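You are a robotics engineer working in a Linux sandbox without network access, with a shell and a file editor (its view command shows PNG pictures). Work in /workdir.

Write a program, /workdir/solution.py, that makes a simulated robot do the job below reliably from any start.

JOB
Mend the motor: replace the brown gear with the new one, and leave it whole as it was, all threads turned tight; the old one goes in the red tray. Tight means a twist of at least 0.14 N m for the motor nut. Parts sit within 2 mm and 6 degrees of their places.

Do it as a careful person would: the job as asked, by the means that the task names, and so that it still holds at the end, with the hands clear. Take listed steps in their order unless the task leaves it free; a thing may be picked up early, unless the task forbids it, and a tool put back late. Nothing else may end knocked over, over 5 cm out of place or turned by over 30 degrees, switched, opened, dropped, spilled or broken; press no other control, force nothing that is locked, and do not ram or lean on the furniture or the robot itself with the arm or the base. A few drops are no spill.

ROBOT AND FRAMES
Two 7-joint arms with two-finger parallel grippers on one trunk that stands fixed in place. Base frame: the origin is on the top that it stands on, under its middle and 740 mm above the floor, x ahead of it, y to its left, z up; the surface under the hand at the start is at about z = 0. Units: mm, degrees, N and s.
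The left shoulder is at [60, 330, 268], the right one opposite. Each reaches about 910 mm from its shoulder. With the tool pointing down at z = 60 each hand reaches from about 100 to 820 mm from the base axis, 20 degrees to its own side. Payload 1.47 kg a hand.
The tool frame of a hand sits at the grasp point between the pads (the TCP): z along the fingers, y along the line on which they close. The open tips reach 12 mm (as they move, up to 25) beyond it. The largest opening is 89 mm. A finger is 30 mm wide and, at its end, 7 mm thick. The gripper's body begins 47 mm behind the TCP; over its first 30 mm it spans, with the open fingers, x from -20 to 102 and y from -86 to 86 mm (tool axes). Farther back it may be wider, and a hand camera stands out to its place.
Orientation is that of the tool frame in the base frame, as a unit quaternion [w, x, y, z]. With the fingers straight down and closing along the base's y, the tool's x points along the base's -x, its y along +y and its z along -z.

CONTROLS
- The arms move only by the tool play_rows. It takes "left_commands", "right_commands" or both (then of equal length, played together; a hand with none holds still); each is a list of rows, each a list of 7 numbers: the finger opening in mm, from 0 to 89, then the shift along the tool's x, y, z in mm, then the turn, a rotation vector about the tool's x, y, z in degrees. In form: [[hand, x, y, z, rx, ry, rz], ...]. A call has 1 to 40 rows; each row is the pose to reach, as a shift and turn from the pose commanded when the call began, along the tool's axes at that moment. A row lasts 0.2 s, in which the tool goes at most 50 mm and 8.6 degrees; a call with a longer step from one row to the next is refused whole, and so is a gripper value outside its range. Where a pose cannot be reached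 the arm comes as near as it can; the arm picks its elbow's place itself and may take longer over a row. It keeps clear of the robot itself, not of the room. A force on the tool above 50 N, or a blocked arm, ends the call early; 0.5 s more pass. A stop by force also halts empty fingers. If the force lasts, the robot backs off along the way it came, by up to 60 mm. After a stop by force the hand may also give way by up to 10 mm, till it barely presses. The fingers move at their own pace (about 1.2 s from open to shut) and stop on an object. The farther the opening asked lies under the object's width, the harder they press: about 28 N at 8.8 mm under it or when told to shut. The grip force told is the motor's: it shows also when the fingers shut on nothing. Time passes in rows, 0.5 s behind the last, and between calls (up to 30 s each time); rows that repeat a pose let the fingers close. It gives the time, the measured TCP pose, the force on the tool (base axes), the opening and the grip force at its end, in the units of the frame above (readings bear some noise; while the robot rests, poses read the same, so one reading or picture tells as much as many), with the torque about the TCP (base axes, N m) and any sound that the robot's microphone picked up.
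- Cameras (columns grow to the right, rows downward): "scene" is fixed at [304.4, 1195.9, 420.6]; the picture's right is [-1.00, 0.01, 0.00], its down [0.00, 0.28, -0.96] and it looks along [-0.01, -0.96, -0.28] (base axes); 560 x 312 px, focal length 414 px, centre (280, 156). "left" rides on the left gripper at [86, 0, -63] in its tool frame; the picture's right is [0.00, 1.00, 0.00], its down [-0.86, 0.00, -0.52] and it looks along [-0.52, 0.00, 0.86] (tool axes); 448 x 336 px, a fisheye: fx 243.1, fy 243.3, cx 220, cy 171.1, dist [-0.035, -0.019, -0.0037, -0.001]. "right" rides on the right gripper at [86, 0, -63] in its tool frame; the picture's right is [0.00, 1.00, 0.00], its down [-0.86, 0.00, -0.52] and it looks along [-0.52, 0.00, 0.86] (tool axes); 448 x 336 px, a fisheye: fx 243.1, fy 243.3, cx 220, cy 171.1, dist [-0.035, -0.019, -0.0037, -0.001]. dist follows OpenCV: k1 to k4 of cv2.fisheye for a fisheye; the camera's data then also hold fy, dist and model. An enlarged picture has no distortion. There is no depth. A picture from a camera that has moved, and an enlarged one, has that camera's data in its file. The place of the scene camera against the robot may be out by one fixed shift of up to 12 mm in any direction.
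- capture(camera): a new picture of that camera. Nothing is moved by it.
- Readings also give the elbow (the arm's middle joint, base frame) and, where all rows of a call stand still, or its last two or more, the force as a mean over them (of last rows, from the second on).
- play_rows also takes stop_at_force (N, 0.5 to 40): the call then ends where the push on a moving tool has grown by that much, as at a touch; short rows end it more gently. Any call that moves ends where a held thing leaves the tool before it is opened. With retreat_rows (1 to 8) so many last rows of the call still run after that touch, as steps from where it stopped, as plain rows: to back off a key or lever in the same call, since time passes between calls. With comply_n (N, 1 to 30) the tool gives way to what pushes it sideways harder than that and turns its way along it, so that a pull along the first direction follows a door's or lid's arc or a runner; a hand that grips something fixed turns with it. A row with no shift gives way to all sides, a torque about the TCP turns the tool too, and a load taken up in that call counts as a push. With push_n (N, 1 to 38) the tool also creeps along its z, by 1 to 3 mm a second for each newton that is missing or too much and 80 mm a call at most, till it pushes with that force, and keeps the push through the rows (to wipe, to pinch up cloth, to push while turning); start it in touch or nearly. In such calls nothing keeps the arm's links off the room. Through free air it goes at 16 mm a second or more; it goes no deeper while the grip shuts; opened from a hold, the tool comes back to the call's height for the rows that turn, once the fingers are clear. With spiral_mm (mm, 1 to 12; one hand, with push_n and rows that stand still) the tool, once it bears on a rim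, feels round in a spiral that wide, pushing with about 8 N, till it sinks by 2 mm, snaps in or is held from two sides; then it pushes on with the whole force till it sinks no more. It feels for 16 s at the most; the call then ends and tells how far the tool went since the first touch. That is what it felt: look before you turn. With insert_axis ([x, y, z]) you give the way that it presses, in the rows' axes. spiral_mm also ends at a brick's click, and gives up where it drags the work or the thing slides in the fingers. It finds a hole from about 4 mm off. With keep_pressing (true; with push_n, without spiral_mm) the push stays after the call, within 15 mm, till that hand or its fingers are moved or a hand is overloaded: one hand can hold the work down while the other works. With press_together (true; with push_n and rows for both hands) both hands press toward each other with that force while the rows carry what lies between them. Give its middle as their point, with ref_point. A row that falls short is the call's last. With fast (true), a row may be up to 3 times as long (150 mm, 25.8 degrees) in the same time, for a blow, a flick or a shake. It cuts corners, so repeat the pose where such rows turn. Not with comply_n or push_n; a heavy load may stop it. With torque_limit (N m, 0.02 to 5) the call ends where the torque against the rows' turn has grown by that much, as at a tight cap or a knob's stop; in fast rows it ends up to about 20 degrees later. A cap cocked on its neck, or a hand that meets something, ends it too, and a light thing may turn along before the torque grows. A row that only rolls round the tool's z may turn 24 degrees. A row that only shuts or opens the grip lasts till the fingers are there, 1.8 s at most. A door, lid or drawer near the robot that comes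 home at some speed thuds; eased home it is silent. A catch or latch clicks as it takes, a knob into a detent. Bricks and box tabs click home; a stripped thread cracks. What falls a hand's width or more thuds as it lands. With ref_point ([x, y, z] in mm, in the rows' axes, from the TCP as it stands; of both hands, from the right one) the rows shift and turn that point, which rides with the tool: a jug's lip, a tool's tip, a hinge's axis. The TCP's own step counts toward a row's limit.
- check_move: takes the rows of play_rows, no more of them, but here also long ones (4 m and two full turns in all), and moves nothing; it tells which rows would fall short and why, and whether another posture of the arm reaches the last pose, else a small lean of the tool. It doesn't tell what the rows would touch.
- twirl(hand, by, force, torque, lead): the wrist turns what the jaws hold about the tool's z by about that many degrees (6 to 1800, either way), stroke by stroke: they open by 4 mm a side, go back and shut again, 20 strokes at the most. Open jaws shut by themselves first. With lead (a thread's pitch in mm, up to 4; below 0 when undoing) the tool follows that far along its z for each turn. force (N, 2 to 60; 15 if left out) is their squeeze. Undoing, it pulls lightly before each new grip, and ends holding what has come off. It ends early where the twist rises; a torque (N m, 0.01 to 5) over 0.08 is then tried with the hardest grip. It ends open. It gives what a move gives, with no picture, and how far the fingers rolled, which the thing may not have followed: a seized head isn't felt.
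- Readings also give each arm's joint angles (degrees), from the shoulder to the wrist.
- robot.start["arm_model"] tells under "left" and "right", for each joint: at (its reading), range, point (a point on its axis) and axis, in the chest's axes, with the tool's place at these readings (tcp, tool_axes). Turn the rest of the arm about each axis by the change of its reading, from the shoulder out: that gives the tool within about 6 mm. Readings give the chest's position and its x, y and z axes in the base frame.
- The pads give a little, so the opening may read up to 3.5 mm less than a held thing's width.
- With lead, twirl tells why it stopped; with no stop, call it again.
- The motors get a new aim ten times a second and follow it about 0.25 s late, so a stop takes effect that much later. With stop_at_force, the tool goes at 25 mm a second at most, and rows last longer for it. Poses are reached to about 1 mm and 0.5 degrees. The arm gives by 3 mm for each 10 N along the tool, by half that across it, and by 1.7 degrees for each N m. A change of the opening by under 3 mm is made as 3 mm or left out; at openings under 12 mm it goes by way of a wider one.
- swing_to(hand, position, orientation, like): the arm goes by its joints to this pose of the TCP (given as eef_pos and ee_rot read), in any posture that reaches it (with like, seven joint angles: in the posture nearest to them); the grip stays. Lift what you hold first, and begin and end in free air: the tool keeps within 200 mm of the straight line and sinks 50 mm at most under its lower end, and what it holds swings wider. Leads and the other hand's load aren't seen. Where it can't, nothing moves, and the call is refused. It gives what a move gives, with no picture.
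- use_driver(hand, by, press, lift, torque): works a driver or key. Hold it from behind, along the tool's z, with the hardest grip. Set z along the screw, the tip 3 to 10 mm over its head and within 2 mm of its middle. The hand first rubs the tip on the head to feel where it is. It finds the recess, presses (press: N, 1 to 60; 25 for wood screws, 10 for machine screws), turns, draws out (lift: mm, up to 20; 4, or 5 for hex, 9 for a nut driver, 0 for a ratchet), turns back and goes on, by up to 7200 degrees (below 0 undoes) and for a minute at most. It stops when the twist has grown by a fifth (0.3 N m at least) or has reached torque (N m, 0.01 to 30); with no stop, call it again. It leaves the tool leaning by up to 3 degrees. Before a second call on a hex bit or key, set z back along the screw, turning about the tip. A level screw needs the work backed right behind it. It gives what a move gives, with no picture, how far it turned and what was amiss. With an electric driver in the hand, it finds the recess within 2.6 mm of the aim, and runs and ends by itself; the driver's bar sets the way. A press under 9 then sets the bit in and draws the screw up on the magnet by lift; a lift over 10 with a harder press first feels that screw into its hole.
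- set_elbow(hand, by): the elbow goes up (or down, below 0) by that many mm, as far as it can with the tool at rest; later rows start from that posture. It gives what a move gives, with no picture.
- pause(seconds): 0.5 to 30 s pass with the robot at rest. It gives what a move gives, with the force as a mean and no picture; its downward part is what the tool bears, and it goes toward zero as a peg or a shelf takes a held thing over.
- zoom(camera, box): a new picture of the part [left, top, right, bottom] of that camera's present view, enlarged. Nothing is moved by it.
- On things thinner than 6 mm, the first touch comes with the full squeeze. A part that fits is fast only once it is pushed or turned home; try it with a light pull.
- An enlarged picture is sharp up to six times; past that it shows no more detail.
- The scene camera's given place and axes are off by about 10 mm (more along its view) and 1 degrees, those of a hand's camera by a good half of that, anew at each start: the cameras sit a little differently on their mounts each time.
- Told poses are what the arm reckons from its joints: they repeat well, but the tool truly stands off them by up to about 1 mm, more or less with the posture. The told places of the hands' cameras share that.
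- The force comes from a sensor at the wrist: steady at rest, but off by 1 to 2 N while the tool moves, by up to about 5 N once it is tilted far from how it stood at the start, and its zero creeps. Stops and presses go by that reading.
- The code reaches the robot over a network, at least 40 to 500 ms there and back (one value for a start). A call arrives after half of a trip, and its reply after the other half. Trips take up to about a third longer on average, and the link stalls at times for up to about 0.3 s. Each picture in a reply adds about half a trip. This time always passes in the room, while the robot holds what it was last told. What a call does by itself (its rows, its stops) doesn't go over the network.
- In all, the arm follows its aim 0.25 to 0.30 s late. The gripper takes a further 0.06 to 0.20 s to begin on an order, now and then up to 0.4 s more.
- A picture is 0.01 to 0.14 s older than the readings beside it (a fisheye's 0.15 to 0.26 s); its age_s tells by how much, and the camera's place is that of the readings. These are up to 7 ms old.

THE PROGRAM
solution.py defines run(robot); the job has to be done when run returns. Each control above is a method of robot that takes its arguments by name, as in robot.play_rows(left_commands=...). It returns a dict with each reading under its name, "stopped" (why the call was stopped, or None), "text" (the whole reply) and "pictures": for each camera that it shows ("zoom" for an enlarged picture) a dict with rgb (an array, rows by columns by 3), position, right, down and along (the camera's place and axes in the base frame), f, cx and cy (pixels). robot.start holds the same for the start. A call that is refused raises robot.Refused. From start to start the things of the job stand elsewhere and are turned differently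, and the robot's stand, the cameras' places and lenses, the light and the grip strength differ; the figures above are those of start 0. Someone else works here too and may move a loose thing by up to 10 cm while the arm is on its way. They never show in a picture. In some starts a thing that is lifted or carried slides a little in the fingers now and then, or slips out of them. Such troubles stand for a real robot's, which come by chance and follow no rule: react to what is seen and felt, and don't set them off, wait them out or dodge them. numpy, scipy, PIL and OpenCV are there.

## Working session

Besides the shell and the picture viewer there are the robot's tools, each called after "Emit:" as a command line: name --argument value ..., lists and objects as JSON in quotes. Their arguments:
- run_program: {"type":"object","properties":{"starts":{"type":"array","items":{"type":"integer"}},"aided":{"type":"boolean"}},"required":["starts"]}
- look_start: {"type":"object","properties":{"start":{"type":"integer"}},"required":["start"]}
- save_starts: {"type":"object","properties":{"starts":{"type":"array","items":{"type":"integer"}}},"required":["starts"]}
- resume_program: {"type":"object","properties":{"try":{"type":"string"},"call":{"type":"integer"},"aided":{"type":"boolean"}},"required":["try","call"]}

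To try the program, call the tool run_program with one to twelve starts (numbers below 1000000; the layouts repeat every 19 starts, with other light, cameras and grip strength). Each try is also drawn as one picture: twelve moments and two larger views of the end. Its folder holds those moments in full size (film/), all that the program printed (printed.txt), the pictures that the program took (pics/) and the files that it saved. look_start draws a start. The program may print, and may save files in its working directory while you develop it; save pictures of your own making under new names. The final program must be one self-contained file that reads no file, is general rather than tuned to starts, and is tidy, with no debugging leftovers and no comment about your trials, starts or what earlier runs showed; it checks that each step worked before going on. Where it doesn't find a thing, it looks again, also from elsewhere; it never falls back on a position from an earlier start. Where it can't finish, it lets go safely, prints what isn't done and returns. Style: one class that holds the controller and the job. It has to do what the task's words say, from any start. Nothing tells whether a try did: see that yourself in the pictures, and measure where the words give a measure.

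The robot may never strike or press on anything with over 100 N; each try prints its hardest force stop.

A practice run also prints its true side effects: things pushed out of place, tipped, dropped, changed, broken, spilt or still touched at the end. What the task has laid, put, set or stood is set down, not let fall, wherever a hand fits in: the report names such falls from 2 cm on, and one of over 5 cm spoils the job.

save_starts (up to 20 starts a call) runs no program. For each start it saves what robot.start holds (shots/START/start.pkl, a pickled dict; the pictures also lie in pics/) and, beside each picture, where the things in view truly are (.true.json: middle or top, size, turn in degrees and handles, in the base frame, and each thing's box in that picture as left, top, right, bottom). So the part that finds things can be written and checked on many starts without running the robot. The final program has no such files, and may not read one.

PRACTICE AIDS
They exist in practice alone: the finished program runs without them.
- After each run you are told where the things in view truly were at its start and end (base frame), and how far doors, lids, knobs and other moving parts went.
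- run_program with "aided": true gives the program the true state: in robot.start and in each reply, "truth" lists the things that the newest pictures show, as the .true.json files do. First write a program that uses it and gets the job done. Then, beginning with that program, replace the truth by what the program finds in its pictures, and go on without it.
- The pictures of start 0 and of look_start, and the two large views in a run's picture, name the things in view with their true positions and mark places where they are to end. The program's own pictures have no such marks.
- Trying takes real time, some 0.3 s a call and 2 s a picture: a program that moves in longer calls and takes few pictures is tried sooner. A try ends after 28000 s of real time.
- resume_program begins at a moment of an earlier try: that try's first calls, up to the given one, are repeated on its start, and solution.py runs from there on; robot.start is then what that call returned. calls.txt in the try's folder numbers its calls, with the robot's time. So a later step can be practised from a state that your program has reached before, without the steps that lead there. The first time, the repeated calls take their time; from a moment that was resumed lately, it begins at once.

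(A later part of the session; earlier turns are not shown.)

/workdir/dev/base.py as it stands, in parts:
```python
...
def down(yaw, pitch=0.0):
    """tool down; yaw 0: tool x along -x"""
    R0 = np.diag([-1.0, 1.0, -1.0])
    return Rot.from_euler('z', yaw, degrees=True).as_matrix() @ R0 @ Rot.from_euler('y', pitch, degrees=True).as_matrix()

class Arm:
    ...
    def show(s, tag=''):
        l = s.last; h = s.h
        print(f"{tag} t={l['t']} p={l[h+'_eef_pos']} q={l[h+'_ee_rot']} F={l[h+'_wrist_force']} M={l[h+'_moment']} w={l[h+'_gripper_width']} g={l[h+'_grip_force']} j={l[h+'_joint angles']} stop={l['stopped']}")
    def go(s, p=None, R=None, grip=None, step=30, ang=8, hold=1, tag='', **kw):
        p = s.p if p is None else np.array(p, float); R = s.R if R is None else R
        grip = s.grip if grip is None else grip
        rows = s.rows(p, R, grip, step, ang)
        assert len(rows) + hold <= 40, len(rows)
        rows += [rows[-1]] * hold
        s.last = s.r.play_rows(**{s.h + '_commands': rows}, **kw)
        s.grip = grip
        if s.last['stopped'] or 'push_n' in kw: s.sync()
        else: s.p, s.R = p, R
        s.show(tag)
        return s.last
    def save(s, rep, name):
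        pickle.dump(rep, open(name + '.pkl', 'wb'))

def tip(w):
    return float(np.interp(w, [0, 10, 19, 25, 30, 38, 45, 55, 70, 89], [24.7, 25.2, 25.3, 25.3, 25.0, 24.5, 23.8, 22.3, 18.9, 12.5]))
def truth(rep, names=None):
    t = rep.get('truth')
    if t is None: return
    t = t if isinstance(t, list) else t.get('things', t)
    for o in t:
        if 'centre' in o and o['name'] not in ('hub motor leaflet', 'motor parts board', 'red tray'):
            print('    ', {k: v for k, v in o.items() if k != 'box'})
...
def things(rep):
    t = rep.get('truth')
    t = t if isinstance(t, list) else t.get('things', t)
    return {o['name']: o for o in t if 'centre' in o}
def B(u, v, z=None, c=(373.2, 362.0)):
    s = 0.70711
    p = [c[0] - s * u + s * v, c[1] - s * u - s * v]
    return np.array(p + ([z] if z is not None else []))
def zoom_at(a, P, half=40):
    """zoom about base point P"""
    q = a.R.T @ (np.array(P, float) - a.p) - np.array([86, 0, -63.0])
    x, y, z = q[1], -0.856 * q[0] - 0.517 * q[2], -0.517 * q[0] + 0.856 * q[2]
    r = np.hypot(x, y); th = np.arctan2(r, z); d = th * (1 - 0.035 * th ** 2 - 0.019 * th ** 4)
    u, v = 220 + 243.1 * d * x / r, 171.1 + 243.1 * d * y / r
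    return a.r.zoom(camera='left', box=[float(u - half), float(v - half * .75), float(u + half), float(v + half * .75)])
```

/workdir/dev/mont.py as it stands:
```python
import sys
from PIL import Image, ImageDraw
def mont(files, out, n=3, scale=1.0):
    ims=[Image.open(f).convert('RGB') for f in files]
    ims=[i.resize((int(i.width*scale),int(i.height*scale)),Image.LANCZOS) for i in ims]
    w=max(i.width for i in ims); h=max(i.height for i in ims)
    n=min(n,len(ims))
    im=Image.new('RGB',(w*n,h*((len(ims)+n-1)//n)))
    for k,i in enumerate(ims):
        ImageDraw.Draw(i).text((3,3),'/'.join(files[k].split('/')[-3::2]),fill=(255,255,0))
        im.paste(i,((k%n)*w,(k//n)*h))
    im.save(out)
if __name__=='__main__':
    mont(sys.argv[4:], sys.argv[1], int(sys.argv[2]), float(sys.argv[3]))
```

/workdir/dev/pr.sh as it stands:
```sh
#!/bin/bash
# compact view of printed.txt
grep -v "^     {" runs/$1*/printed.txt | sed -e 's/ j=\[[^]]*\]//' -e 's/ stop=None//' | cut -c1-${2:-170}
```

View /tmp/m.png

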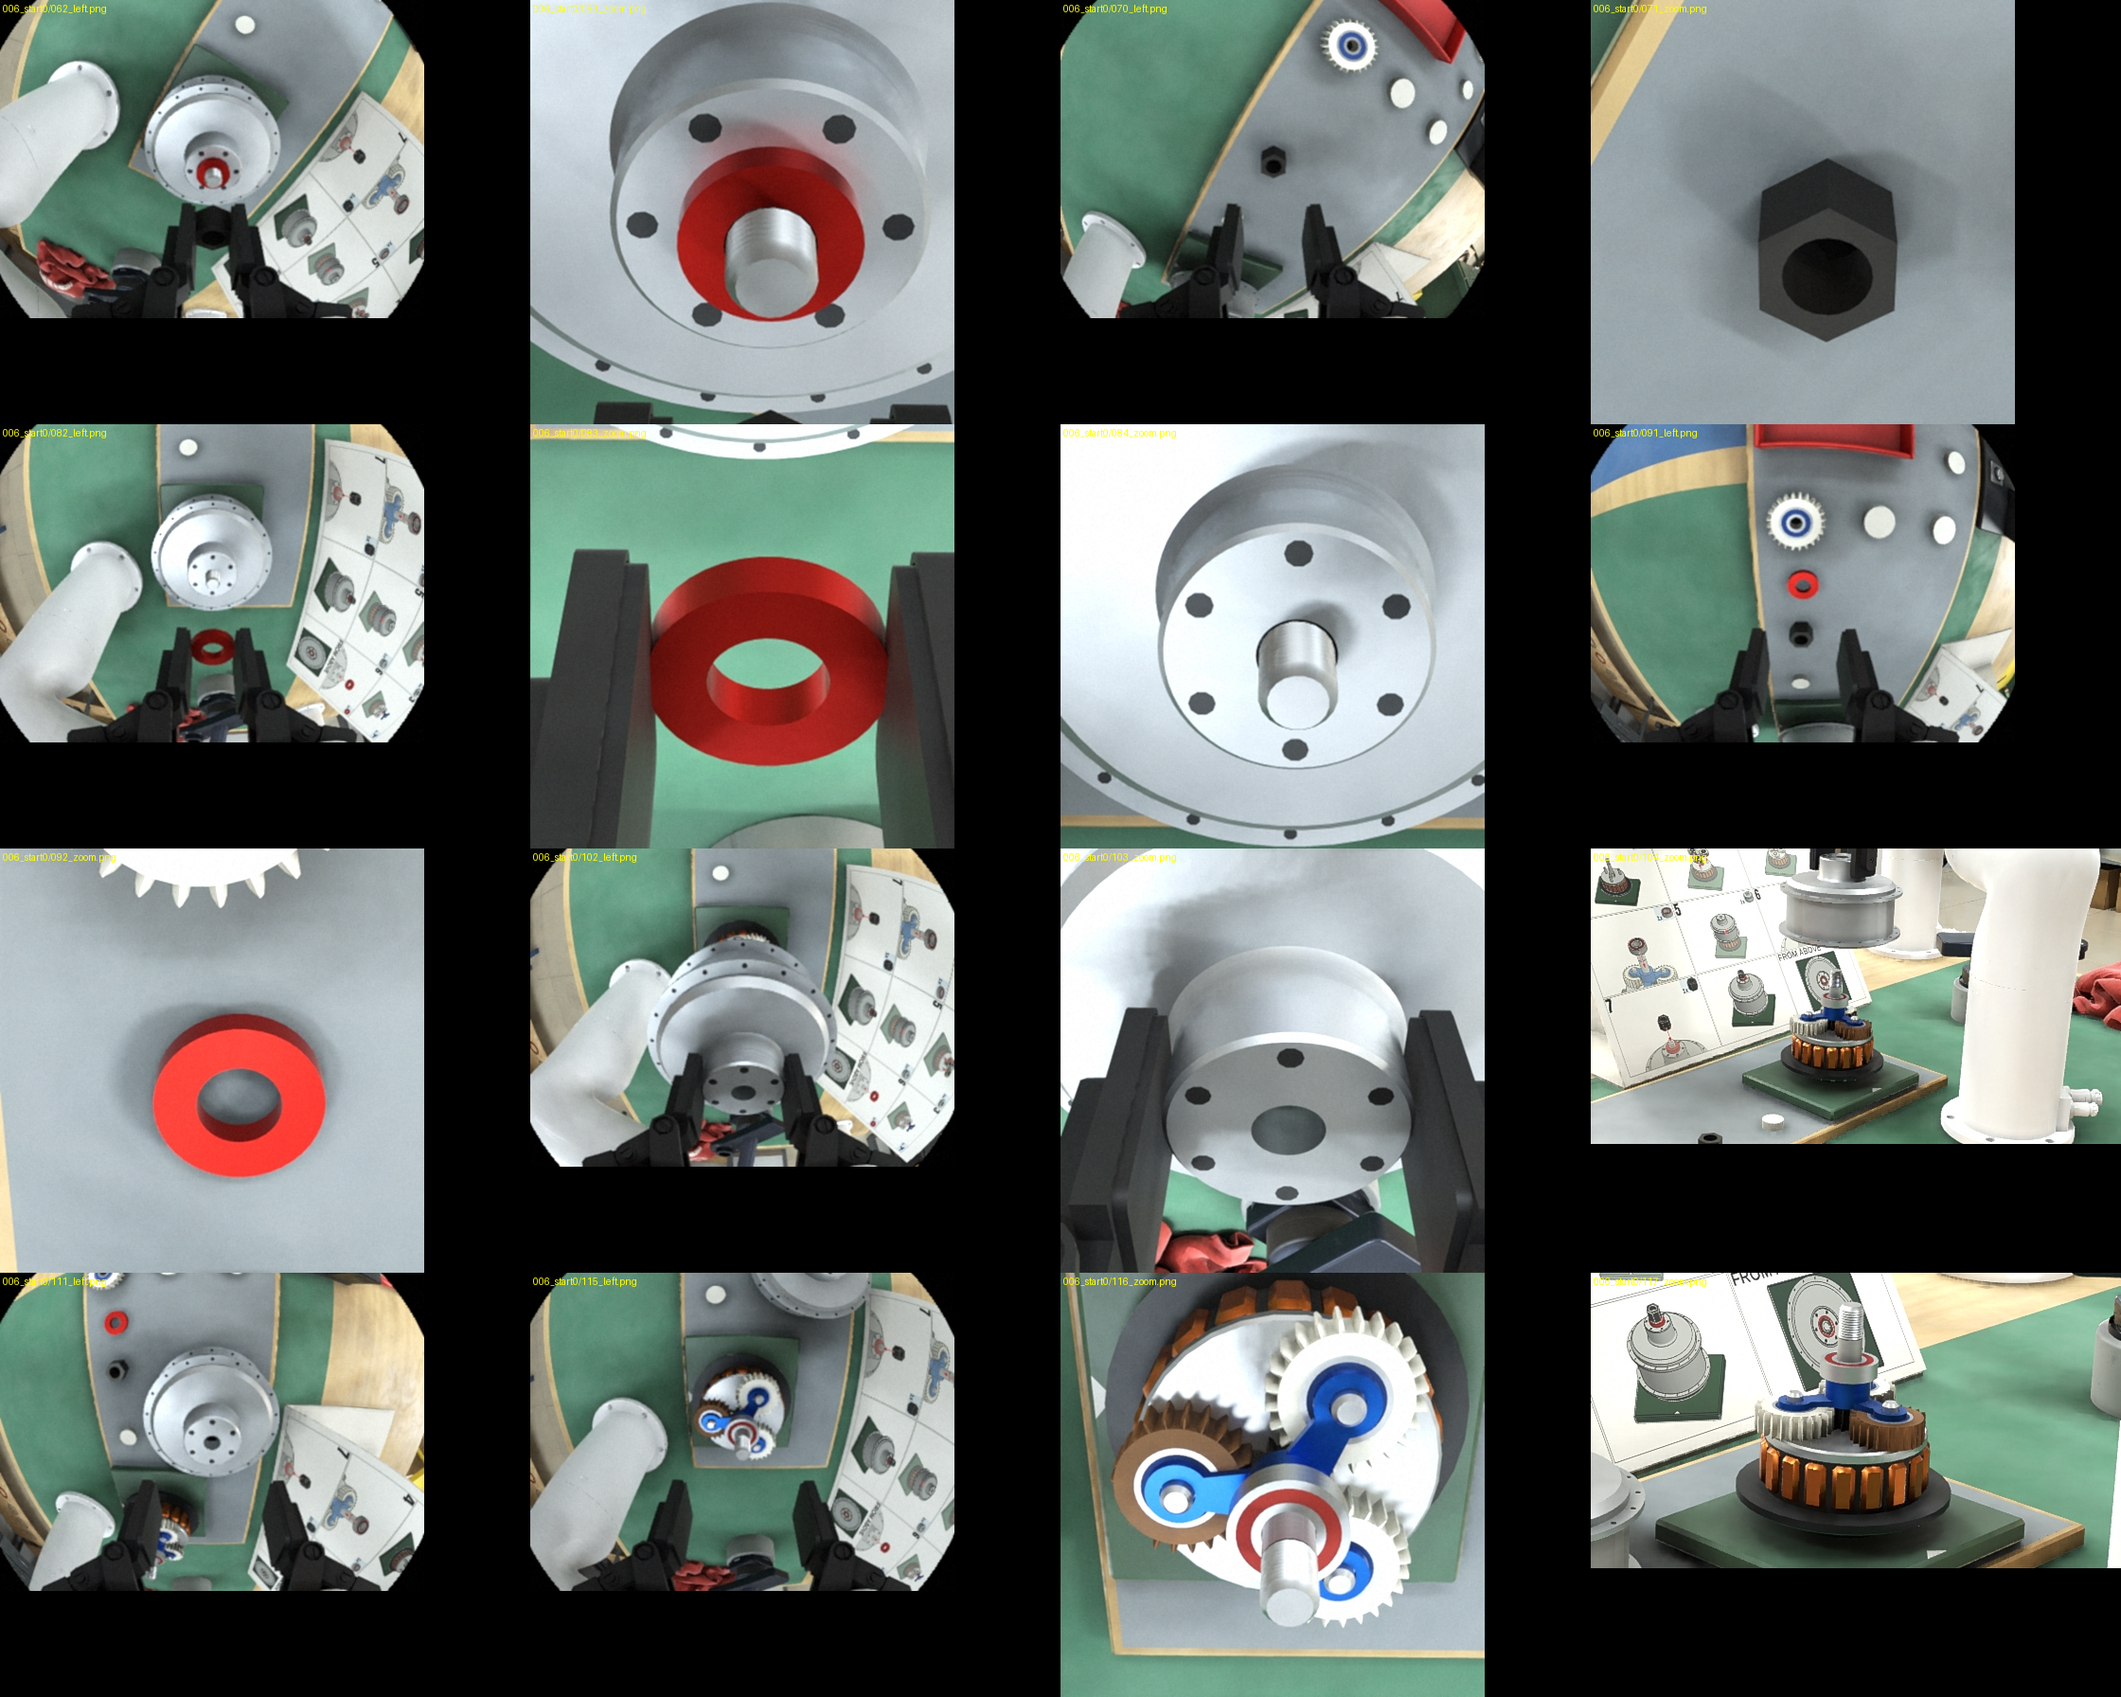

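```bash
cd /workdir; cat runs/006_start0/pics/083_zoom.json; echo; cat runs/006_start0/pics/082_left.json; echo; cat >> dev/base.py <<'EOF'
def settle(a, xy, n=3):
    for k in range(n):
        e = np.array(xy) - np.array(a.last['left_eef_pos'][:2])
        if np.hypot(*e) < 0.2: break
        a.go(a.p + [e[0], e[1], 0], hold=0, tag='settle')
def pick(a, xy, ztip, w, opening, R=None, lift=200, slow=20):
    a.go([xy[0], xy[1], max(a.p[2], ztip + 70)], R, grip=opening, step=45, hold=0)
    a.go([xy[0], xy[1], ztip + tip(w) + 12], step=25, hold=0)
    settle(a, xy)
    a.go([a.p[0], a.p[1], ztip + tip(w)], step=4, stop_at_force=5, tag='down', hold=0)
    a.go(grip=0, hold=0, tag='shut')
    a.go(a.p + [0, 0, 3], step=1, tag='lift3', hold=0)
    a.go(a.p + [0, 0, slow], step=4, tag='lift', hold=0)
    a.go([xy[0], xy[1], lift], step=15, tag='lift', hold=0)
def place(a, xy, z, opening, R=None):
    a.go([xy[0], xy[1], a.p[2]], R, step=40, hold=0)
    a.go([xy[0], xy[1], z + 6], step=25, hold=0)
    a.go([xy[0], xy[1], z - 3], step=1.5, stop_at_force=3, tag='set', hold=0)
    a.go(grip=opening, hold=0, tag='open')
    a.go(a.p + [0, 0, 60], step=20, hold=0)
def snap(a, *pts, half=40):
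    c = a.r.capture(camera='left')
    for P in pts: zoom_at(a, P, half)
    return c
EOF
cat > dev/e5.py <<'EOF'
def run(robot):
    a = Arm(robot)
    M = np.array([226.9, 261.1]); S = np.array([383.3, 323.2])
    for yaw, z, pitch in [(-135, 140, 0), (-195, 200, 0), (-255, 140, 0), (-315, 200, 0), (-315, 150, 20)]:
        a.go([S[0], S[1], z], down(yaw, pitch), ang=8.5, step=40, hold=0)
        zoom_at(a, [S[0], S[1], 90], 45)
        snap(a)
    a.go([S[0], S[1], 200], down(-135), ang=8.5, step=40, hold=0)
    pick(a, M, 101.6, 28, 40, lift=185)
    truth(snap(a, a.p - [0, 0, 21], [M[0], M[1], 110], half=45))
    place(a, B(-70, 50), 12.6 + tip(28), 40)
    snap(a, B(-70, 50, 20))
    a.go(a.p + [0, 0, 100], hold=0)
    pick(a, M, 91.5, 22, 32, lift=190)
    truth(snap(a, a.p - [0, 0, 25], half=80))
    snap(a, [M[0], M[1], 95], half=55)
    place(a, B(-90, -5), 12 + 4.5 + tip(22), 34)
    snap(a, B(-90, -5, 20), half=60)
    a.go(a.p + [0, 0, 100], hold=0)
    G = M + 27 * np.array([-0.7071, 0.7071])
    a.go([G[0], G[1], 190], down(-225), ang=8.5, hold=0)
    truth(snap(a, [M[0], M[1], 90], half=55))
    pick(a, G, 77, 37, 48, lift=180)
    truth(snap(a, a.p - [0, 0, 19], [G[0], G[1], 85], half=55))
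    a.go([504, 549, 180], step=45, hold=0)
    place(a, [504, 549], 18 + tip(37), 48)
    snap(a, [504, 549, 20], half=90)
    a.go([415.9, 496.4, 110], hold=0)
    snap(a, [415.9, 496.4, 32], half=45)
    pick(a, [415.9, 496.4], 22, 37, 50, lift=180)
    truth(snap(a, a.p - [0, 0, 19], half=55))
    a.go([G[0], G[1], 180], step=40, hold=0)
    a.go([G[0], G[1], 128], step=15, hold=0)
    settle(a, G)
    snap(a, [G[0], G[1], 95], half=60)
EOF
cat dev/base.py dev/e5.py > solution.py
```

```text
{"position": [286.5, 322.8, 292.3], "right": [0.7068, -0.7074, 0.0055], "down": [-0.6072, -0.6027, 0.5179], "along": [-0.3631, -0.3694, -0.8554], "f": 1280.4, "cx": 223.8, "cy": -100.7, "age_s": 0.225}
{"position": [286.5, 322.8, 292.4], "right": [0.7068, -0.7074, 0.0056], "down": [-0.6072, -0.6026, 0.5179], "along": [-0.3631, -0.3695, -0.8554], "f": 243.1, "cx": 220.0, "cy": 171.1, "fy": 243.3, "dist": [-0.035, -0.019, -0.0037, -0.001], "model": "fisheye", "age_s": 0.223}
```

Emit:
resume_program --try "006_start0" --call 92 --aided true

```text
start 0: the program crashed; ended at 233 s after 36 calls; force stops 0; side effects: none; picture: runs/007_start0/film.png
truly, at the start (base frame, mm): gear middle [416.0, 496.0, 26.0], turned -135.0 degrees; motor shell middle [227.0, 261.0, 83.0], turned -135.0 degrees; red axle washer middle [227.0, 261.0, 124.0], turned -135.0 degrees; motor nut middle [227.0, 261.0, 134.0], turned -135.0 degrees; red tray top [504.0, 549.0, 16.0], turned -135.0 degrees; hub motor leaflet middle [363.0, 42.0, 133.0], turned -134.0 degrees; red tray middle [504.0, 549.0, 24.0], turned -135.0 degrees; motor parts board middle [373.0, 362.0, 10.0], turned -135.0 degrees; motor core middle [227.0, 261.0, 74.0], turned -135.0 degrees
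truly, at the end (base frame, mm): gear middle [416.0, 496.0, 26.0], turned -135.0 degrees; gear middle [220.0, 235.0, 81.0], turned -135.0 degrees; gear middle [253.0, 268.0, 81.0], turned -135.0 degrees; blue gear retainer middle [222.0, 266.0, 94.0], turned -135.0 degrees; axle bearing middle [227.0, 261.0, 105.0], turned -135.0 degrees; motor shell middle [383.0, 323.0, 51.0], turned -135.0 degrees; red axle washer middle [380.0, 453.0, 15.0], turned -135.0 degrees; motor nut middle [344.0, 419.0, 20.0], turned 45.0 degrees; brown gear middle [208.0, 279.0, 81.0], turned -135.0 degrees; red tray top [504.0, 549.0, 16.0], turned -135.0 degrees; hub motor leaflet middle [397.0, 29.0, 133.0], turned -141.0 degrees; motor parts board middle [373.0, 362.0, 10.0], turned -135.0 degrees; motor core middle [227.0, 261.0, 74.0], turned -135.0 degrees; red plug middle [665.0, 302.0, 6.0], turned 45.0 degrees; red plug middle [695.0, 332.0, 6.0], turned 45.0 degrees; red lead middle [747.0, 250.0, 3.0]
, 'centre': [227.0, 261.0, 74.0], 'size': [140.0, 124.0, 124.0], 'yaw': -135.0, 'tilt': 0, 'foot_top_z': [12.0, 137.0]}
     {'name': 'red plug', 'centre': [695.0, 332.0, 6.0], 'size': [13.0, 13.0, 50.0], 'yaw': 45.0, 'tilt': 90, 'foot_top_z': [0.0, 13.0]}
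     {'name': 'red lead', 'centre': [747.0, 250.0, 3.0], 'corners': [[801.0, 225.0, 2.0], [711.0, 316.0, 6.0], [681.0, 286.0, 6.0], [778.0, 200.0, 2.0]], 'top_z': 6.0}
 t=226.2 p=[461.1, 183.8, 114.4] q=[-0.089, 0.565, 0.82, -0.034] F=[0.1, 0.2, -0.3] M=[-0.03, 0.03, 0.02] w=0.0 g=22.8 j=[140.9, -115.8, -58.2, 116.7, -90.8, 134.5, -175.3] stop=None
 t=227.4 p=[455.2, 184.1, 92.3] q=[-0.093, 0.561, 0.822, -0.032] F=[0.1, -0.2, -0.1] M=[0.03, 0.01, 0.01] w=0.0 g=22.7 j=[137.4, -115.6, -63.2, 119.0, -91.1, 131.0, -175.4] stop=None
set t=229.3 p=[454.0, 184.1, 87.3] q=[-0.092, 0.561, 0.822, -0.032] F=[-0.1, 0.3, 0.0] M=[-0.03, 0.01, 0.02] w=0.0 g=23.0 j=[135.5, -113.4, -66.0, 119.5, -89.8, 127.8, -175.5] stop=stopped in row 6 (left hand): the force on the tool changed by as much as was asked; the commanded pose now lies on the row's line, as far along as the tool got
open t=230.9 p=[454.0, 184.2, 87.7] q=[-0.092, 0.561, 0.822, -0.032] F=[-0.8, 0.7, 1.0] M=[-0.03, -0.04, 0.03] w=39.9 g=0.2 j=[135.2, -112.7, -66.4, 119.5, -89.2, 127.2, -175.4] stop=None
 t=232.5 p=[454.6, 184.6, 147.7] q=[-0.092, 0.561, 0.822, -0.032] F=[-0.2, 0.1, -0.2] M=[0.0, -0.01, 0.01] w=39.9 g=0.2 j=[134.1, -97.4, -66.4, 115.9, -75.8, 120.6, -174.6] stop=None
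Traceback (most recent call last):
  File "solution.py", line 106, in run
    snap(a, B(-70, 50, 20))
    ~~~~^^^^^^^^^^^^^^^^^^^
  File "solution.py", line 93, in snap
    for P in pts: zoom_at(a, P, half)
                  ~~~~~~~^^^^^^^^^^^^
  File "solution.py", line 70, in zoom_at
    return a.r.zoom(camera='left', box=[float(u - half), float(v - half * .75), float(u + half), float(v + half * .75)])
           ~~~~~~~~^^^^^^^^^^^^^^^^^^^^^^^^^^^^^^^^^^^^^^^^^^^^^^^^^^^^^^^^^^^^^^^^^^^^^^^^^^^^^^^^^^^^^^^^^^^^^^^^^^^^^
Refused: -55.3992560264937 is not a number from 0 to 336
```

```bash
cd /workdir; grep -v "^     {" runs/007*/printed.txt | head -12 | cut -c1-250; head -12 runs/007*/calls.txt; wc -l runs/007*/calls.txt
```

```text
 t=192.5 p=[383.6, 323.0, 139.9] q=[0.001, 0.924, 0.383, -0.002] F=[-0.1, 0.0, 0.3] M=[0.0, -0.02, 0.01] w=59.5 g=0.0 j=[-23.9, -23.3, 25.3, 153.3, 13.2, 48.9, 35.8] stop=None
 t=195.7 p=[383.1, 322.7, 199.7] q=[0.0, 0.991, -0.131, -0.002] F=[-0.1, 0.0, -0.2] M=[0.0, -0.01, 0.01] w=59.5 g=0.0 j=[-13.6, -27.8, 13.8, 147.2, 7.2, 60.4, -20.0] stop=None
 t=198.8 p=[383.1, 323.0, 139.3] q=[0.002, 0.792, -0.61, -0.002] F=[0.2, -0.1, -0.1] M=[0.02, 0.03, 0.02] w=59.5 g=0.0 j=[-2.2, -21.2, 3.4, 153.5, 1.8, 47.9, -75.4] stop=None
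 t=201.9 p=[383.2, 322.6, 200.3] q=[0.0, -0.381, 0.924, 0.001] F=[0.0, 0.0, 0.0] M=[-0.01, 0.0, 0.01] w=59.5 g=0.0 j=[9.0, -27.5, -7.1, 147.5, -3.9, 60.0, -130.5] stop=None
 t=204.0 p=[383.9, 322.8, 150.2] q=[-0.162, -0.376, 0.91, -0.066] F=[0.0, 0.1, 0.1] M=[-0.01, 0.02, 0.03] w=59.5 g=0.1 j=[11.0, -10.0, -17.4, 139.7, 10.5, 66.0, -146.5] stop=None
 t=208.8 p=[382.5, 321.3, 183.0] q=[-0.089, 0.57, 0.816, -0.034] F=[-0.1, 0.2, 0.0] M=[-0.03, -0.02, 0.03] w=59.5 g=0.1 j=[121.4, -115.7, -47.6, 129.8, -70.8, 144.4, -175.4] stop=None
 t=210.4 p=[372.5, 153.6, 177.5] q=[-0.091, 0.57, 0.816, -0.033] F=[0.0, 0.0, 0.2] M=[-0.01, 0.0, 0.01] w=39.5 g=0.0 j=[136.5, -99.0, -60.9, 126.0, -67.7, 122.4, -161.0] stop=None
 t=211.8 p=[360.7, 156.6, 116.8] q=[-0.09, 0.57, 0.816, -0.034] F=[0.0, -0.1, 0.1] M=[0.01, 0.01, 0.02] w=39.5 g=0.2 j=[129.2, -100.0, -70.7, 133.6, -72.8, 114.6, -163.3] stop=None
settle t=213.2 p=[313.4, 132.0, 124.5] q=[-0.09, 0.57, 0.816, -0.034] F=[0.0, 0.2, -0.1] M=[-0.03, 0.01, 0.02] w=39.5 g=0.1 j=[132.2, -99.5, -69.7, 138.5, -69.4, 112.7, -155.0] stop=None
settle t=214.2 p=[313.7, 132.0, 124.5] q=[-0.09, 0.57, 0.816, -0.034] F=[0.4, 0.2, -0.1] M=[-0.03, 0.07, 0.02] w=39.5 g=0.0 j=[132.2, -99.5, -69.7, 138.4, -69.4, 112.7, -155.0] stop=None
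settle t=215.2 p=[313.7, 132.0, 124.5] q=[-0.09, 0.57, 0.816, -0.034] F=[0.2, 0.2, -0.2] M=[-0.03, 0.05, 0.02] w=39.5 g=0.1 j=[132.2, -99.5, -69.7, 138.4, -69.4, 112.7, -155.0] stop=None
down t=216.5 p=[311.3, 132.6, 113.1] q=[-0.09, 0.57, 0.816, -0.034] F=[0.0, -0.1, 0.0] M=[0.02, 0.01, 0.01] w=39.5 g=0.0 j=[130.7, -98.7, -71.9, 139.8, -70.3, 110.6, -155.6] stop=None
1 5.1 s play_rows
2 9.1 s play_rows
3 11.5 s play_rows
4 13.8 s play_rows
5 16.2 s play_rows
6 19.4 s play_rows
7 21.5 s play_rows
8 23.9 s play_rows
9 26.7 s play_rows
10 29.0 s play_rows
11 31.4 s play_rows
12 34.4 s play_rows
127 runs/007_start0/calls.txt
```

```bash
cd /workdir; python3 - <<'EOF'
s=open('dev/base.py').read()
s=s.replace("""        s.show(tag)
        return s.last""","""        s.show(tag)
        if not s.last['stopped'] and 'push_n' not in kw:
            assert np.linalg.norm(np.array(s.last[s.h + '_eef_pos']) - s.p) < 8, s.last['text']
        return s.last""")
s=s.replace("""    return a.r.zoom(camera='left', box=[float(u""","""    u = np.clip(u, half, 448 - half); v = np.clip(v, half * .75, 336 - half * .75)
    return a.r.zoom(camera='left', box=[float(u""")
open('dev/base.py','w').write(s)
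s=open('dev/e5.py').read()
s=s.replace("""    a.go([S[0], S[1], 200], down(-135), ang=8.5, step=40, hold=0)
""","""    a.go([S[0], S[1], 200], down(-225), ang=8.5, step=40, hold=0)
    a.go([S[0], S[1], 200], down(-135), ang=8.5, step=40, hold=0)
""")
open('dev/e5.py','w').write(s)
EOF
cat dev/base.py dev/e5.py > solution.py
```

```text
(no output)
```

Emit:
resume_program --try "006_start0" --call 92 --aided true

```text
start 0: the program crashed; ended at 223 s after 26 calls; force stops 0; side effects: hm core is still touched; picture: runs/008_start0/film.png
truly, at the start (base frame, mm): gear middle [416.0, 496.0, 26.0], turned -135.0 degrees; motor shell middle [227.0, 261.0, 83.0], turned -135.0 degrees; red axle washer middle [227.0, 261.0, 124.0], turned -135.0 degrees; motor nut middle [227.0, 261.0, 134.0], turned -135.0 degrees; red tray top [504.0, 549.0, 16.0], turned -135.0 degrees; hub motor leaflet middle [363.0, 42.0, 133.0], turned -134.0 degrees; red tray middle [504.0, 549.0, 24.0], turned -135.0 degrees; motor parts board middle [373.0, 362.0, 10.0], turned -135.0 degrees; motor core middle [227.0, 261.0, 74.0], turned -135.0 degrees
truly, at the end (base frame, mm): gear middle [416.0, 497.0, 26.0], turned -135.0 degrees; gear middle [217.0, 236.0, 81.0], turned -136.0 degrees; gear middle [251.0, 269.0, 81.0], turned -135.0 degrees; blue gear retainer middle [220.0, 267.0, 94.0], turned -135.0 degrees; axle bearing middle [224.0, 263.0, 106.0], turned -135.0 degrees; motor shell middle [383.0, 323.0, 51.0], turned -135.0 degrees; red axle washer middle [380.0, 453.0, 15.0], turned -135.0 degrees; motor nut middle [344.0, 419.0, 20.0], turned 45.0 degrees; brown gear middle [207.0, 281.0, 81.0], turned -135.0 degrees; red tray top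 [504.0, 549.0, 16.0], turned -135.0 degrees; motor core middle [225.0, 262.0, 74.0], turned -135.0 degrees; motor parts board middle [373.0, 362.0, 10.0], turned -135.0 degrees; hub motor leaflet middle [363.0, 42.0, 133.0], turned -134.0 degrees; red tray middle [504.0, 549.0, 24.0], turned -135.0 degrees; cassette parts board middle [213.0, 310.0, -294.0], turned -135.0 degrees
03, 0.01] w=39.5 g=0.1 j=[-2.2, -69.6, 27.5, 175.1, 26.7, 74.0, 45.1] stop=None
settle t=216.7 p=[227.6, 261.3, 138.5] q=[-0.002, 0.925, 0.381, -0.001] F=[-0.1, 0.1, 0.0] M=[-0.01, -0.02, 0.01] w=39.5 g=0.0 j=[-2.5, -69.2, 27.4, 175.1, 26.5, 73.7, 44.8] stop=None
down t=218.1 p=[227.0, 261.2, 126.6] q=[-0.002, 0.925, 0.381, -0.001] F=[0.0, 0.1, 0.2] M=[-0.02, 0.0, 0.02] w=39.5 g=0.1 j=[-1.6, -68.4, 28.6, 176.7, 27.9, 71.4, 45.0] stop=None
shut t=219.5 p=[227.3, 261.0, 126.8] q=[-0.001, 0.924, 0.382, 0.0] F=[1.2, -1.1, 0.2] M=[-0.04, -0.04, 0.02] w=28.0 g=27.5 j=[-1.5, -68.4, 28.6, 176.7, 27.9, 71.3, 45.0] stop=None
lift3 t=220.9 p=[227.3, 261.1, 126.8] q=[-0.001, 0.925, 0.381, 0.0] F=[3.3, -3.5, -7.7] M=[-0.07, -0.08, -0.02] w=28.0 g=27.6 j=[-2.3, -68.7, 29.3, 176.7, 28.6, 71.7, 44.3] stop=None
lift t=222.7 p=[225.7, 262.6, 140.1] q=[-0.002, 0.924, 0.383, -0.004] F=[-0.7, -1.6, -22.9] M=[-0.1, -0.02, 0.01] w=11.5 g=28.0 j=[-3.3, -69.9, 27.5, 174.8, 26.6, 75.0, 44.1] stop=None
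Traceback (most recent call last):
  File "solution.py", line 107, in run
    pick(a, M, 101.6, 28, 40, lift=185)
    ~~~~^^^^^^^^^^^^^^^^^^^^^^^^^^^^^^^
  File "solution.py", line 86, in pick
    a.go(a.p + [0, 0, slow], step=4, tag='lift', hold=0)
    ~~~~^^^^^^^^^^^^^^^^^^^^^^^^^^^^^^^^^^^^^^^^^^^^^^^^
  File "solution.py", line 42, in go
    assert np.linalg.norm(np.array(s.last[s.h + '_eef_pos']) - s.p) < 8, s.last['text']
           ^^^^^^^^^^^^^^^^^^^^^^^^^^^^^^^^^^^^^^^^^^^^^^^^^^^^^^^^^^^^
AssertionError: t: 222.7
left_eef_pos: [225.7, 262.6, 140.1]
left_ee_rot: [-0.002, 0.924, 0.383, -0.004]
left_wrist_force: [-0.7, -1.6, -22.9]
left_moment: [-0.1, -0.02, 0.01]
left_gripper_width: 11.5
left_grip_force: 28.0
left_joint angles: [-3.3, -69.9, 27.5, 174.8, 26.6, 75.0, 44.1]
left_elbow: [-197.0, 291.0, 413.0]
right_eef_pos: [315.4, 57.8, 415.4]
right_ee_rot: [0.0, 0.0, 1.0, -0.001]
right_wrist_force: [0.1, 0.1, 0.1]
right_moment: [-0.02, 0.01, -0.01]
right_gripper_width: 88.9
right_grip_force: 0.0
right_joint angles: [52.3, 0.0, 4.4, 86.0, 0.0, 94.1, -123.3]
right_elbow: [89.0, -285.9, 560.9]
left joints allow a turn about the tool's z of: [300.0, -100.0]
chest position: [-0.1, 0.1, 267.9]
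chest axes: [[1.0, 0.0, -0.0002], [0.0, 1.0, -0.0002], [0.0002, 0.0002, 1.0]]
```

```bash
cd /workdir; dev/pr.sh 008 150 | grep -v "^ t="; python3 dev/mont.py /tmp/m.png 5 0.85 $(ls runs/008_start0/pics/*zoom.png | tail -17)
```

```text
settle t=214.7 p=[227.5, 261.4, 138.5] q=[-0.002, 0.925, 0.381, -0.001] F=[-0.1, 0.1, 0.2] M=[-0.02, -0.01, 0.0] w=39.5 g=0.0
settle t=215.7 p=[226.3, 260.4, 138.3] q=[-0.002, 0.924, 0.382, -0.001] F=[-0.2, 0.1, 0.1] M=[-0.02, -0.03, 0.01] w=39.5 g=0.1
settle t=216.7 p=[227.6, 261.3, 138.5] q=[-0.002, 0.925, 0.381, -0.001] F=[-0.1, 0.1, 0.0] M=[-0.01, -0.02, 0.01] w=39.5 g=0.0
down t=218.1 p=[227.0, 261.2, 126.6] q=[-0.002, 0.925, 0.381, -0.001] F=[0.0, 0.1, 0.2] M=[-0.02, 0.0, 0.02] w=39.5 g=0.1
shut t=219.5 p=[227.3, 261.0, 126.8] q=[-0.001, 0.924, 0.382, 0.0] F=[1.2, -1.1, 0.2] M=[-0.04, -0.04, 0.02] w=28.0 g=27.5
lift3 t=220.9 p=[227.3, 261.1, 126.8] q=[-0.001, 0.925, 0.381, 0.0] F=[3.3, -3.5, -7.7] M=[-0.07, -0.08, -0.02] w=28.0 g=27.6
lift t=222.7 p=[225.7, 262.6, 140.1] q=[-0.002, 0.924, 0.383, -0.004] F=[-0.7, -1.6, -22.9] M=[-0.1, -0.02, 0.01] w=11.5 g=28.0
Traceback (most recent call last):
  File "solution.py", line 107, in run
    pick(a, M, 101.6, 28, 40, lift=185)
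    ~~~~^^^^^^^^^^^^^^^^^^^^^^^^^^^^^^^
  File "solution.py", line 86, in pick
    a.go(a.p + [0, 0, slow], step=4, tag='lift', hold=0)
    ~~~~^^^^^^^^^^^^^^^^^^^^^^^^^^^^^^^^^^^^^^^^^^^^^^^^
  File "solution.py", line 42, in go
    assert np.linalg.norm(np.array(s.last[s.h + '_eef_pos']) - s.p) < 8, s.last['text']
           ^^^^^^^^^^^^^^^^^^^^^^^^^^^^^^^^^^^^^^^^^^^^^^^^^^^^^^^^^^^^
AssertionError: t: 222.7
left_eef_pos: [225.7, 262.6, 140.1]
left_ee_rot: [-0.002, 0.924, 0.383, -0.004]
left_wrist_force: [-0.7, -1.6, -22.9]
left_moment: [-0.1, -0.02, 0.01]
left_gripper_width: 11.5
left_grip_force: 28.0
left_joint angles: [-3.3, -69.9, 27.5, 174.8, 26.6, 75.0, 44.1]
left_elbow: [-197.0, 291.0, 413.0]
right_eef_pos: [315.4, 57.8, 415.4]
right_ee_rot: [0.0, 0.0, 1.0, -0.001]
right_wrist_force: [0.1, 0.1, 0.1]
right_moment: [-0.02, 0.01, -0.01]
right_gripper_width: 88.9
right_grip_force: 0.0
right_joint angles: [52.3, 0.0, 4.4, 86.0, 0.0, 94.1, -123.3]
right_elbow: [89.0, -285.9, 560.9]
left joints allow a turn about the tool's z of: [300.0, -100.0]
chest position: [-0.1, 0.1, 267.9]
chest axes: [[1.0, 0.0, -0.0002], [0.0, 1.0, -0.0002], [0.0002, 0.0002, 1.0]]
```

View /tmp/m.png

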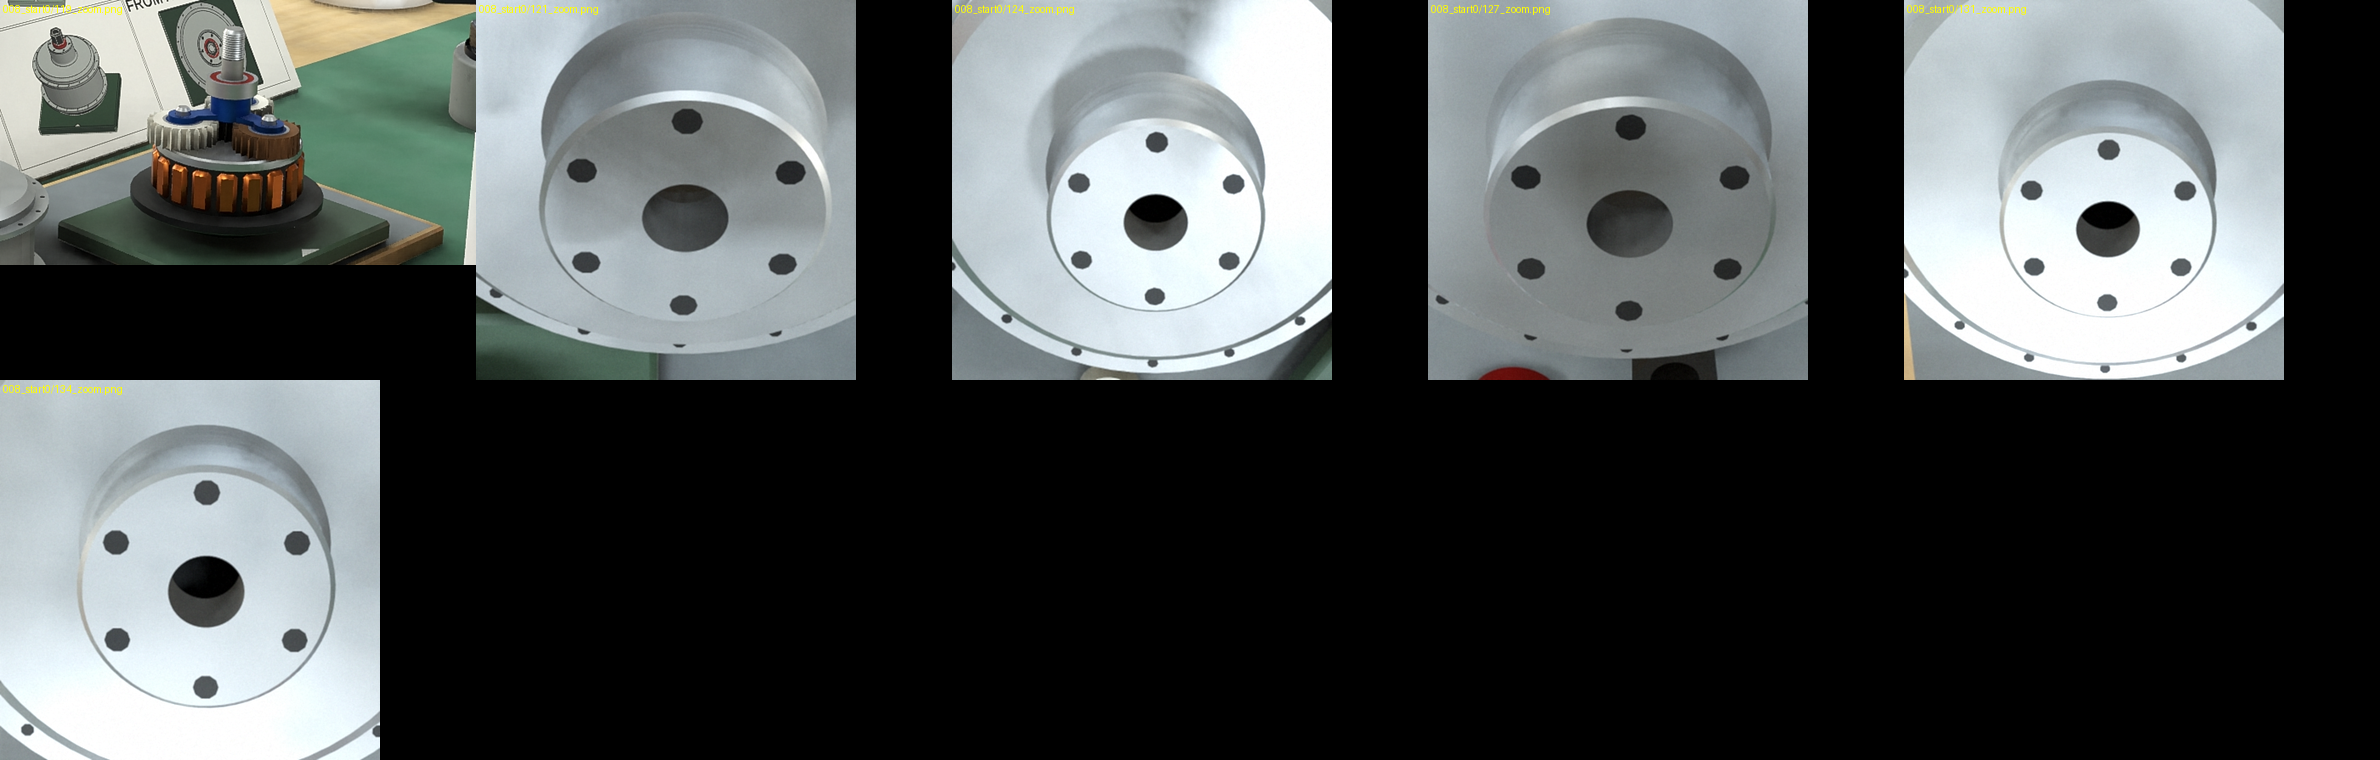

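```bash
cd /workdir; tail -7 runs/008*/calls.txt; cat > dev/e6.py <<'EOF'
def run(robot):
    a = Arm(robot); a.grip = 0
    z = zoom_at(a, [227, 261, 105], 50)
    robot.zoom(camera='scene', box=[290, 160, 335, 205])
    for k in range(12):
        a.go(a.p + [0, 0, 1.5], hold=1, tag=f'lift{k}')
        t = things(a.last) if a.last.get('truth') else {}
        if k % 3 == 2:
            c = robot.zoom(camera='scene', box=[290, 160, 335, 205]); t = things(c)
            print('   >', [(n, t[n]['centre'], t[n]['tilt']) for n in ('axle bearing', 'motor core') if n in t])
        if a.last['left_gripper_width'] < 25: break
EOF
cat dev/base.py dev/e6.py > solution.py
```

```text
112 214.7 s play_rows
113 215.7 s play_rows
114 216.7 s play_rows
115 218.1 s play_rows
116 219.5 s play_rows
117 220.9 s play_rows
118 222.7 s play_rows
```

Emit:
resume_program --try "008_start0" --call 116 --aided true

```text
start 0: the program crashed; ended at 228 s after 9 calls; force stops 0; side effects: hm bearing is still touched; picture: runs/009_start0/film.png
truly, at the start (base frame, mm): gear middle [416.0, 496.0, 26.0], turned -135.0 degrees; motor shell middle [227.0, 261.0, 83.0], turned -135.0 degrees; red axle washer middle [227.0, 261.0, 124.0], turned -135.0 degrees; motor nut middle [227.0, 261.0, 134.0], turned -135.0 degrees; red tray top [504.0, 549.0, 16.0], turned -135.0 degrees; hub motor leaflet middle [363.0, 42.0, 133.0], turned -134.0 degrees; red tray middle [504.0, 549.0, 24.0], turned -135.0 degrees; motor parts board middle [373.0, 362.0, 10.0], turned -135.0 degrees; motor core middle [227.0, 261.0, 74.0], turned -135.0 degrees
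truly, at the end (base frame, mm): gear middle [416.0, 497.0, 26.0], turned -135.0 degrees; gear middle [219.0, 236.0, 81.0], turned -135.0 degrees; gear middle [252.0, 269.0, 81.0], turned -135.0 degrees; blue gear retainer middle [221.0, 266.0, 94.0], turned -135.0 degrees; axle bearing middle [226.0, 262.0, 106.0], turned -135.0 degrees; motor shell middle [383.0, 323.0, 51.0], turned -135.0 degrees; red axle washer middle [380.0, 453.0, 15.0], turned -135.0 degrees; motor nut middle [344.0, 419.0, 20.0], turned 45.0 degrees; brown gear middle [208.0, 280.0, 81.0], turned -135.0 degrees; red tray top [504.0, 550.0, 16.0], turned -135.0 degrees; motor core middle [226.0, 262.0, 75.0], turned -135.0 degrees; motor parts board middle [373.0, 362.0, 10.0], turned -135.0 degrees; hub motor leaflet middle [363.0, 42.0, 133.0], turned -134.0 degrees; red tray middle [504.0, 550.0, 24.0], turned -135.0 degrees; cassette parts board middle [213.0, 310.0, -294.0], turned -135.0 degrees
0, -0.6, -2.6] M=[-0.06, -0.07, 0.01] w=28.0 g=28.1 j=[-1.6, -68.4, 28.5, 176.7, 27.9, 71.4, 45.0] stop=None
lift1 t=222.7 p=[227.2, 261.1, 126.9] q=[-0.001, 0.925, 0.381, 0.0] F=[2.5, -2.7, -8.3] M=[-0.08, -0.07, -0.01] w=28.0 g=27.6 j=[-2.3, -68.7, 29.3, 176.6, 28.6, 71.7, 44.3] stop=None
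lift2 t=223.8 p=[227.2, 261.1, 126.9] q=[-0.001, 0.924, 0.382, -0.001] F=[3.8, -3.4, -10.6] M=[-0.09, -0.08, -0.02] w=28.0 g=28.4 j=[-2.3, -68.7, 29.2, 176.7, 28.6, 71.7, 44.3] stop=None
   > [('axle bearing', [227.0, 261.0, 105.0], 0), ('motor core', [227.0, 261.0, 74.0], 0)]
lift3 t=225.4 p=[227.0, 261.3, 127.0] q=[0.0, 0.924, 0.382, -0.001] F=[5.5, -4.9, -15.2] M=[-0.1, -0.11, 0.0] w=28.0 g=28.3 j=[-2.3, -68.8, 29.1, 176.7, 28.6, 71.8, 44.3] stop=None
lift4 t=226.6 p=[226.7, 261.5, 127.4] q=[-0.001, 0.924, 0.383, -0.001] F=[6.0, -4.8, -16.8] M=[-0.1, -0.09, 0.0] w=28.0 g=28.1 j=[-2.4, -69.0, 29.0, 176.6, 28.5, 72.1, 44.3] stop=None
lift5 t=227.8 p=[226.5, 261.9, 127.8] q=[-0.001, 0.924, 0.383, -0.002] F=[5.9, -3.5, -19.3] M=[-0.08, -0.09, 0.01] w=28.0 g=27.6 j=[-2.5, -68.9, 29.0, 176.5, 28.3, 72.2, 44.3] stop=None
Traceback (most recent call last):
  File "solution.py", line 103, in run
    a.go(a.p + [0, 0, 1.5], hold=1, tag=f'lift{k}')
    ~~~~^^^^^^^^^^^^^^^^^^^^^^^^^^^^^^^^^^^^^^^^^^^
  File "solution.py", line 42, in go
    assert np.linalg.norm(np.array(s.last[s.h + '_eef_pos']) - s.p) < 8, s.last['text']
           ^^^^^^^^^^^^^^^^^^^^^^^^^^^^^^^^^^^^^^^^^^^^^^^^^^^^^^^^^^^^
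AssertionError: t: 227.8
left_eef_pos: [226.5, 261.9, 127.8]
left_ee_rot: [-0.001, 0.924, 0.383, -0.002]
left_wrist_force: [5.9, -3.5, -19.3]
left_moment: [-0.08, -0.09, 0.01]
left_gripper_width: 28.0
left_grip_force: 27.6
left_joint angles: [-2.5, -68.9, 29.0, 176.5, 28.3, 72.2, 44.3]
left_elbow: [-194.8, 292.9, 416.0]
right_eef_pos: [315.4, 57.8, 415.5]
right_ee_rot: [0.0, 0.0, 1.0, -0.001]
right_wrist_force: [0.2, 0.1, 0.2]
right_moment: [-0.02, 0.02, -0.01]
right_gripper_width: 88.9
right_grip_force: 0.0
right_joint angles: [52.3, 0.0, 4.4, 86.0, 0.0, 94.1, -123.3]
right_elbow: [89.0, -285.9, 560.9]
left joints allow a turn about the tool's z of: [300.0, -70.0]
chest position: [-0.1, 0.1, 267.9]
chest axes: [[1.0, 0.0, -0.0002], [0.0, 1.0, -0.0002], [0.0002, 0.0002, 1.0]]
```

```bash
cd /workdir; dev/pr.sh 009 150 ; python3 dev/mont.py /tmp/m.png 3 0.85 $(ls runs/009_start0/pics/*zoom.png | tail -6)
```

```text
lift0 t=221.4 p=[227.2, 261.0, 126.9] q=[-0.001, 0.924, 0.382, 0.0] F=[1.0, -0.6, -2.6] M=[-0.06, -0.07, 0.01] w=28.0 g=28.1
lift1 t=222.7 p=[227.2, 261.1, 126.9] q=[-0.001, 0.925, 0.381, 0.0] F=[2.5, -2.7, -8.3] M=[-0.08, -0.07, -0.01] w=28.0 g=27.6
lift2 t=223.8 p=[227.2, 261.1, 126.9] q=[-0.001, 0.924, 0.382, -0.001] F=[3.8, -3.4, -10.6] M=[-0.09, -0.08, -0.02] w=28.0 g=28.4
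   > [('axle bearing', [227.0, 261.0, 105.0], 0), ('motor core', [227.0, 261.0, 74.0], 0)]
lift3 t=225.4 p=[227.0, 261.3, 127.0] q=[0.0, 0.924, 0.382, -0.001] F=[5.5, -4.9, -15.2] M=[-0.1, -0.11, 0.0] w=28.0 g=28.3
lift4 t=226.6 p=[226.7, 261.5, 127.4] q=[-0.001, 0.924, 0.383, -0.001] F=[6.0, -4.8, -16.8] M=[-0.1, -0.09, 0.0] w=28.0 g=28.1
lift5 t=227.8 p=[226.5, 261.9, 127.8] q=[-0.001, 0.924, 0.383, -0.002] F=[5.9, -3.5, -19.3] M=[-0.08, -0.09, 0.01] w=28.0 g=27.6
Traceback (most recent call last):
  File "solution.py", line 103, in run
    a.go(a.p + [0, 0, 1.5], hold=1, tag=f'lift{k}')
    ~~~~^^^^^^^^^^^^^^^^^^^^^^^^^^^^^^^^^^^^^^^^^^^
  File "solution.py", line 42, in go
    assert np.linalg.norm(np.array(s.last[s.h + '_eef_pos']) - s.p) < 8, s.last['text']
           ^^^^^^^^^^^^^^^^^^^^^^^^^^^^^^^^^^^^^^^^^^^^^^^^^^^^^^^^^^^^
AssertionError: t: 227.8
left_eef_pos: [226.5, 261.9, 127.8]
left_ee_rot: [-0.001, 0.924, 0.383, -0.002]
left_wrist_force: [5.9, -3.5, -19.3]
left_moment: [-0.08, -0.09, 0.01]
left_gripper_width: 28.0
left_grip_force: 27.6
left_joint angles: [-2.5, -68.9, 29.0, 176.5, 28.3, 72.2, 44.3]
left_elbow: [-194.8, 292.9, 416.0]
right_eef_pos: [315.4, 57.8, 415.5]
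right_ee_rot: [0.0, 0.0, 1.0, -0.001]
right_wrist_force: [0.2, 0.1, 0.2]
right_moment: [-0.02, 0.02, -0.01]
right_gripper_width: 88.9
right_grip_force: 0.0
right_joint angles: [52.3, 0.0, 4.4, 86.0, 0.0, 94.1, -123.3]
right_elbow: [89.0, -285.9, 560.9]
left joints allow a turn about the tool's z of: [300.0, -70.0]
chest position: [-0.1, 0.1, 267.9]
chest axes: [[1.0, 0.0, -0.0002], [0.0, 1.0, -0.0002], [0.0002, 0.0002, 1.0]]
```

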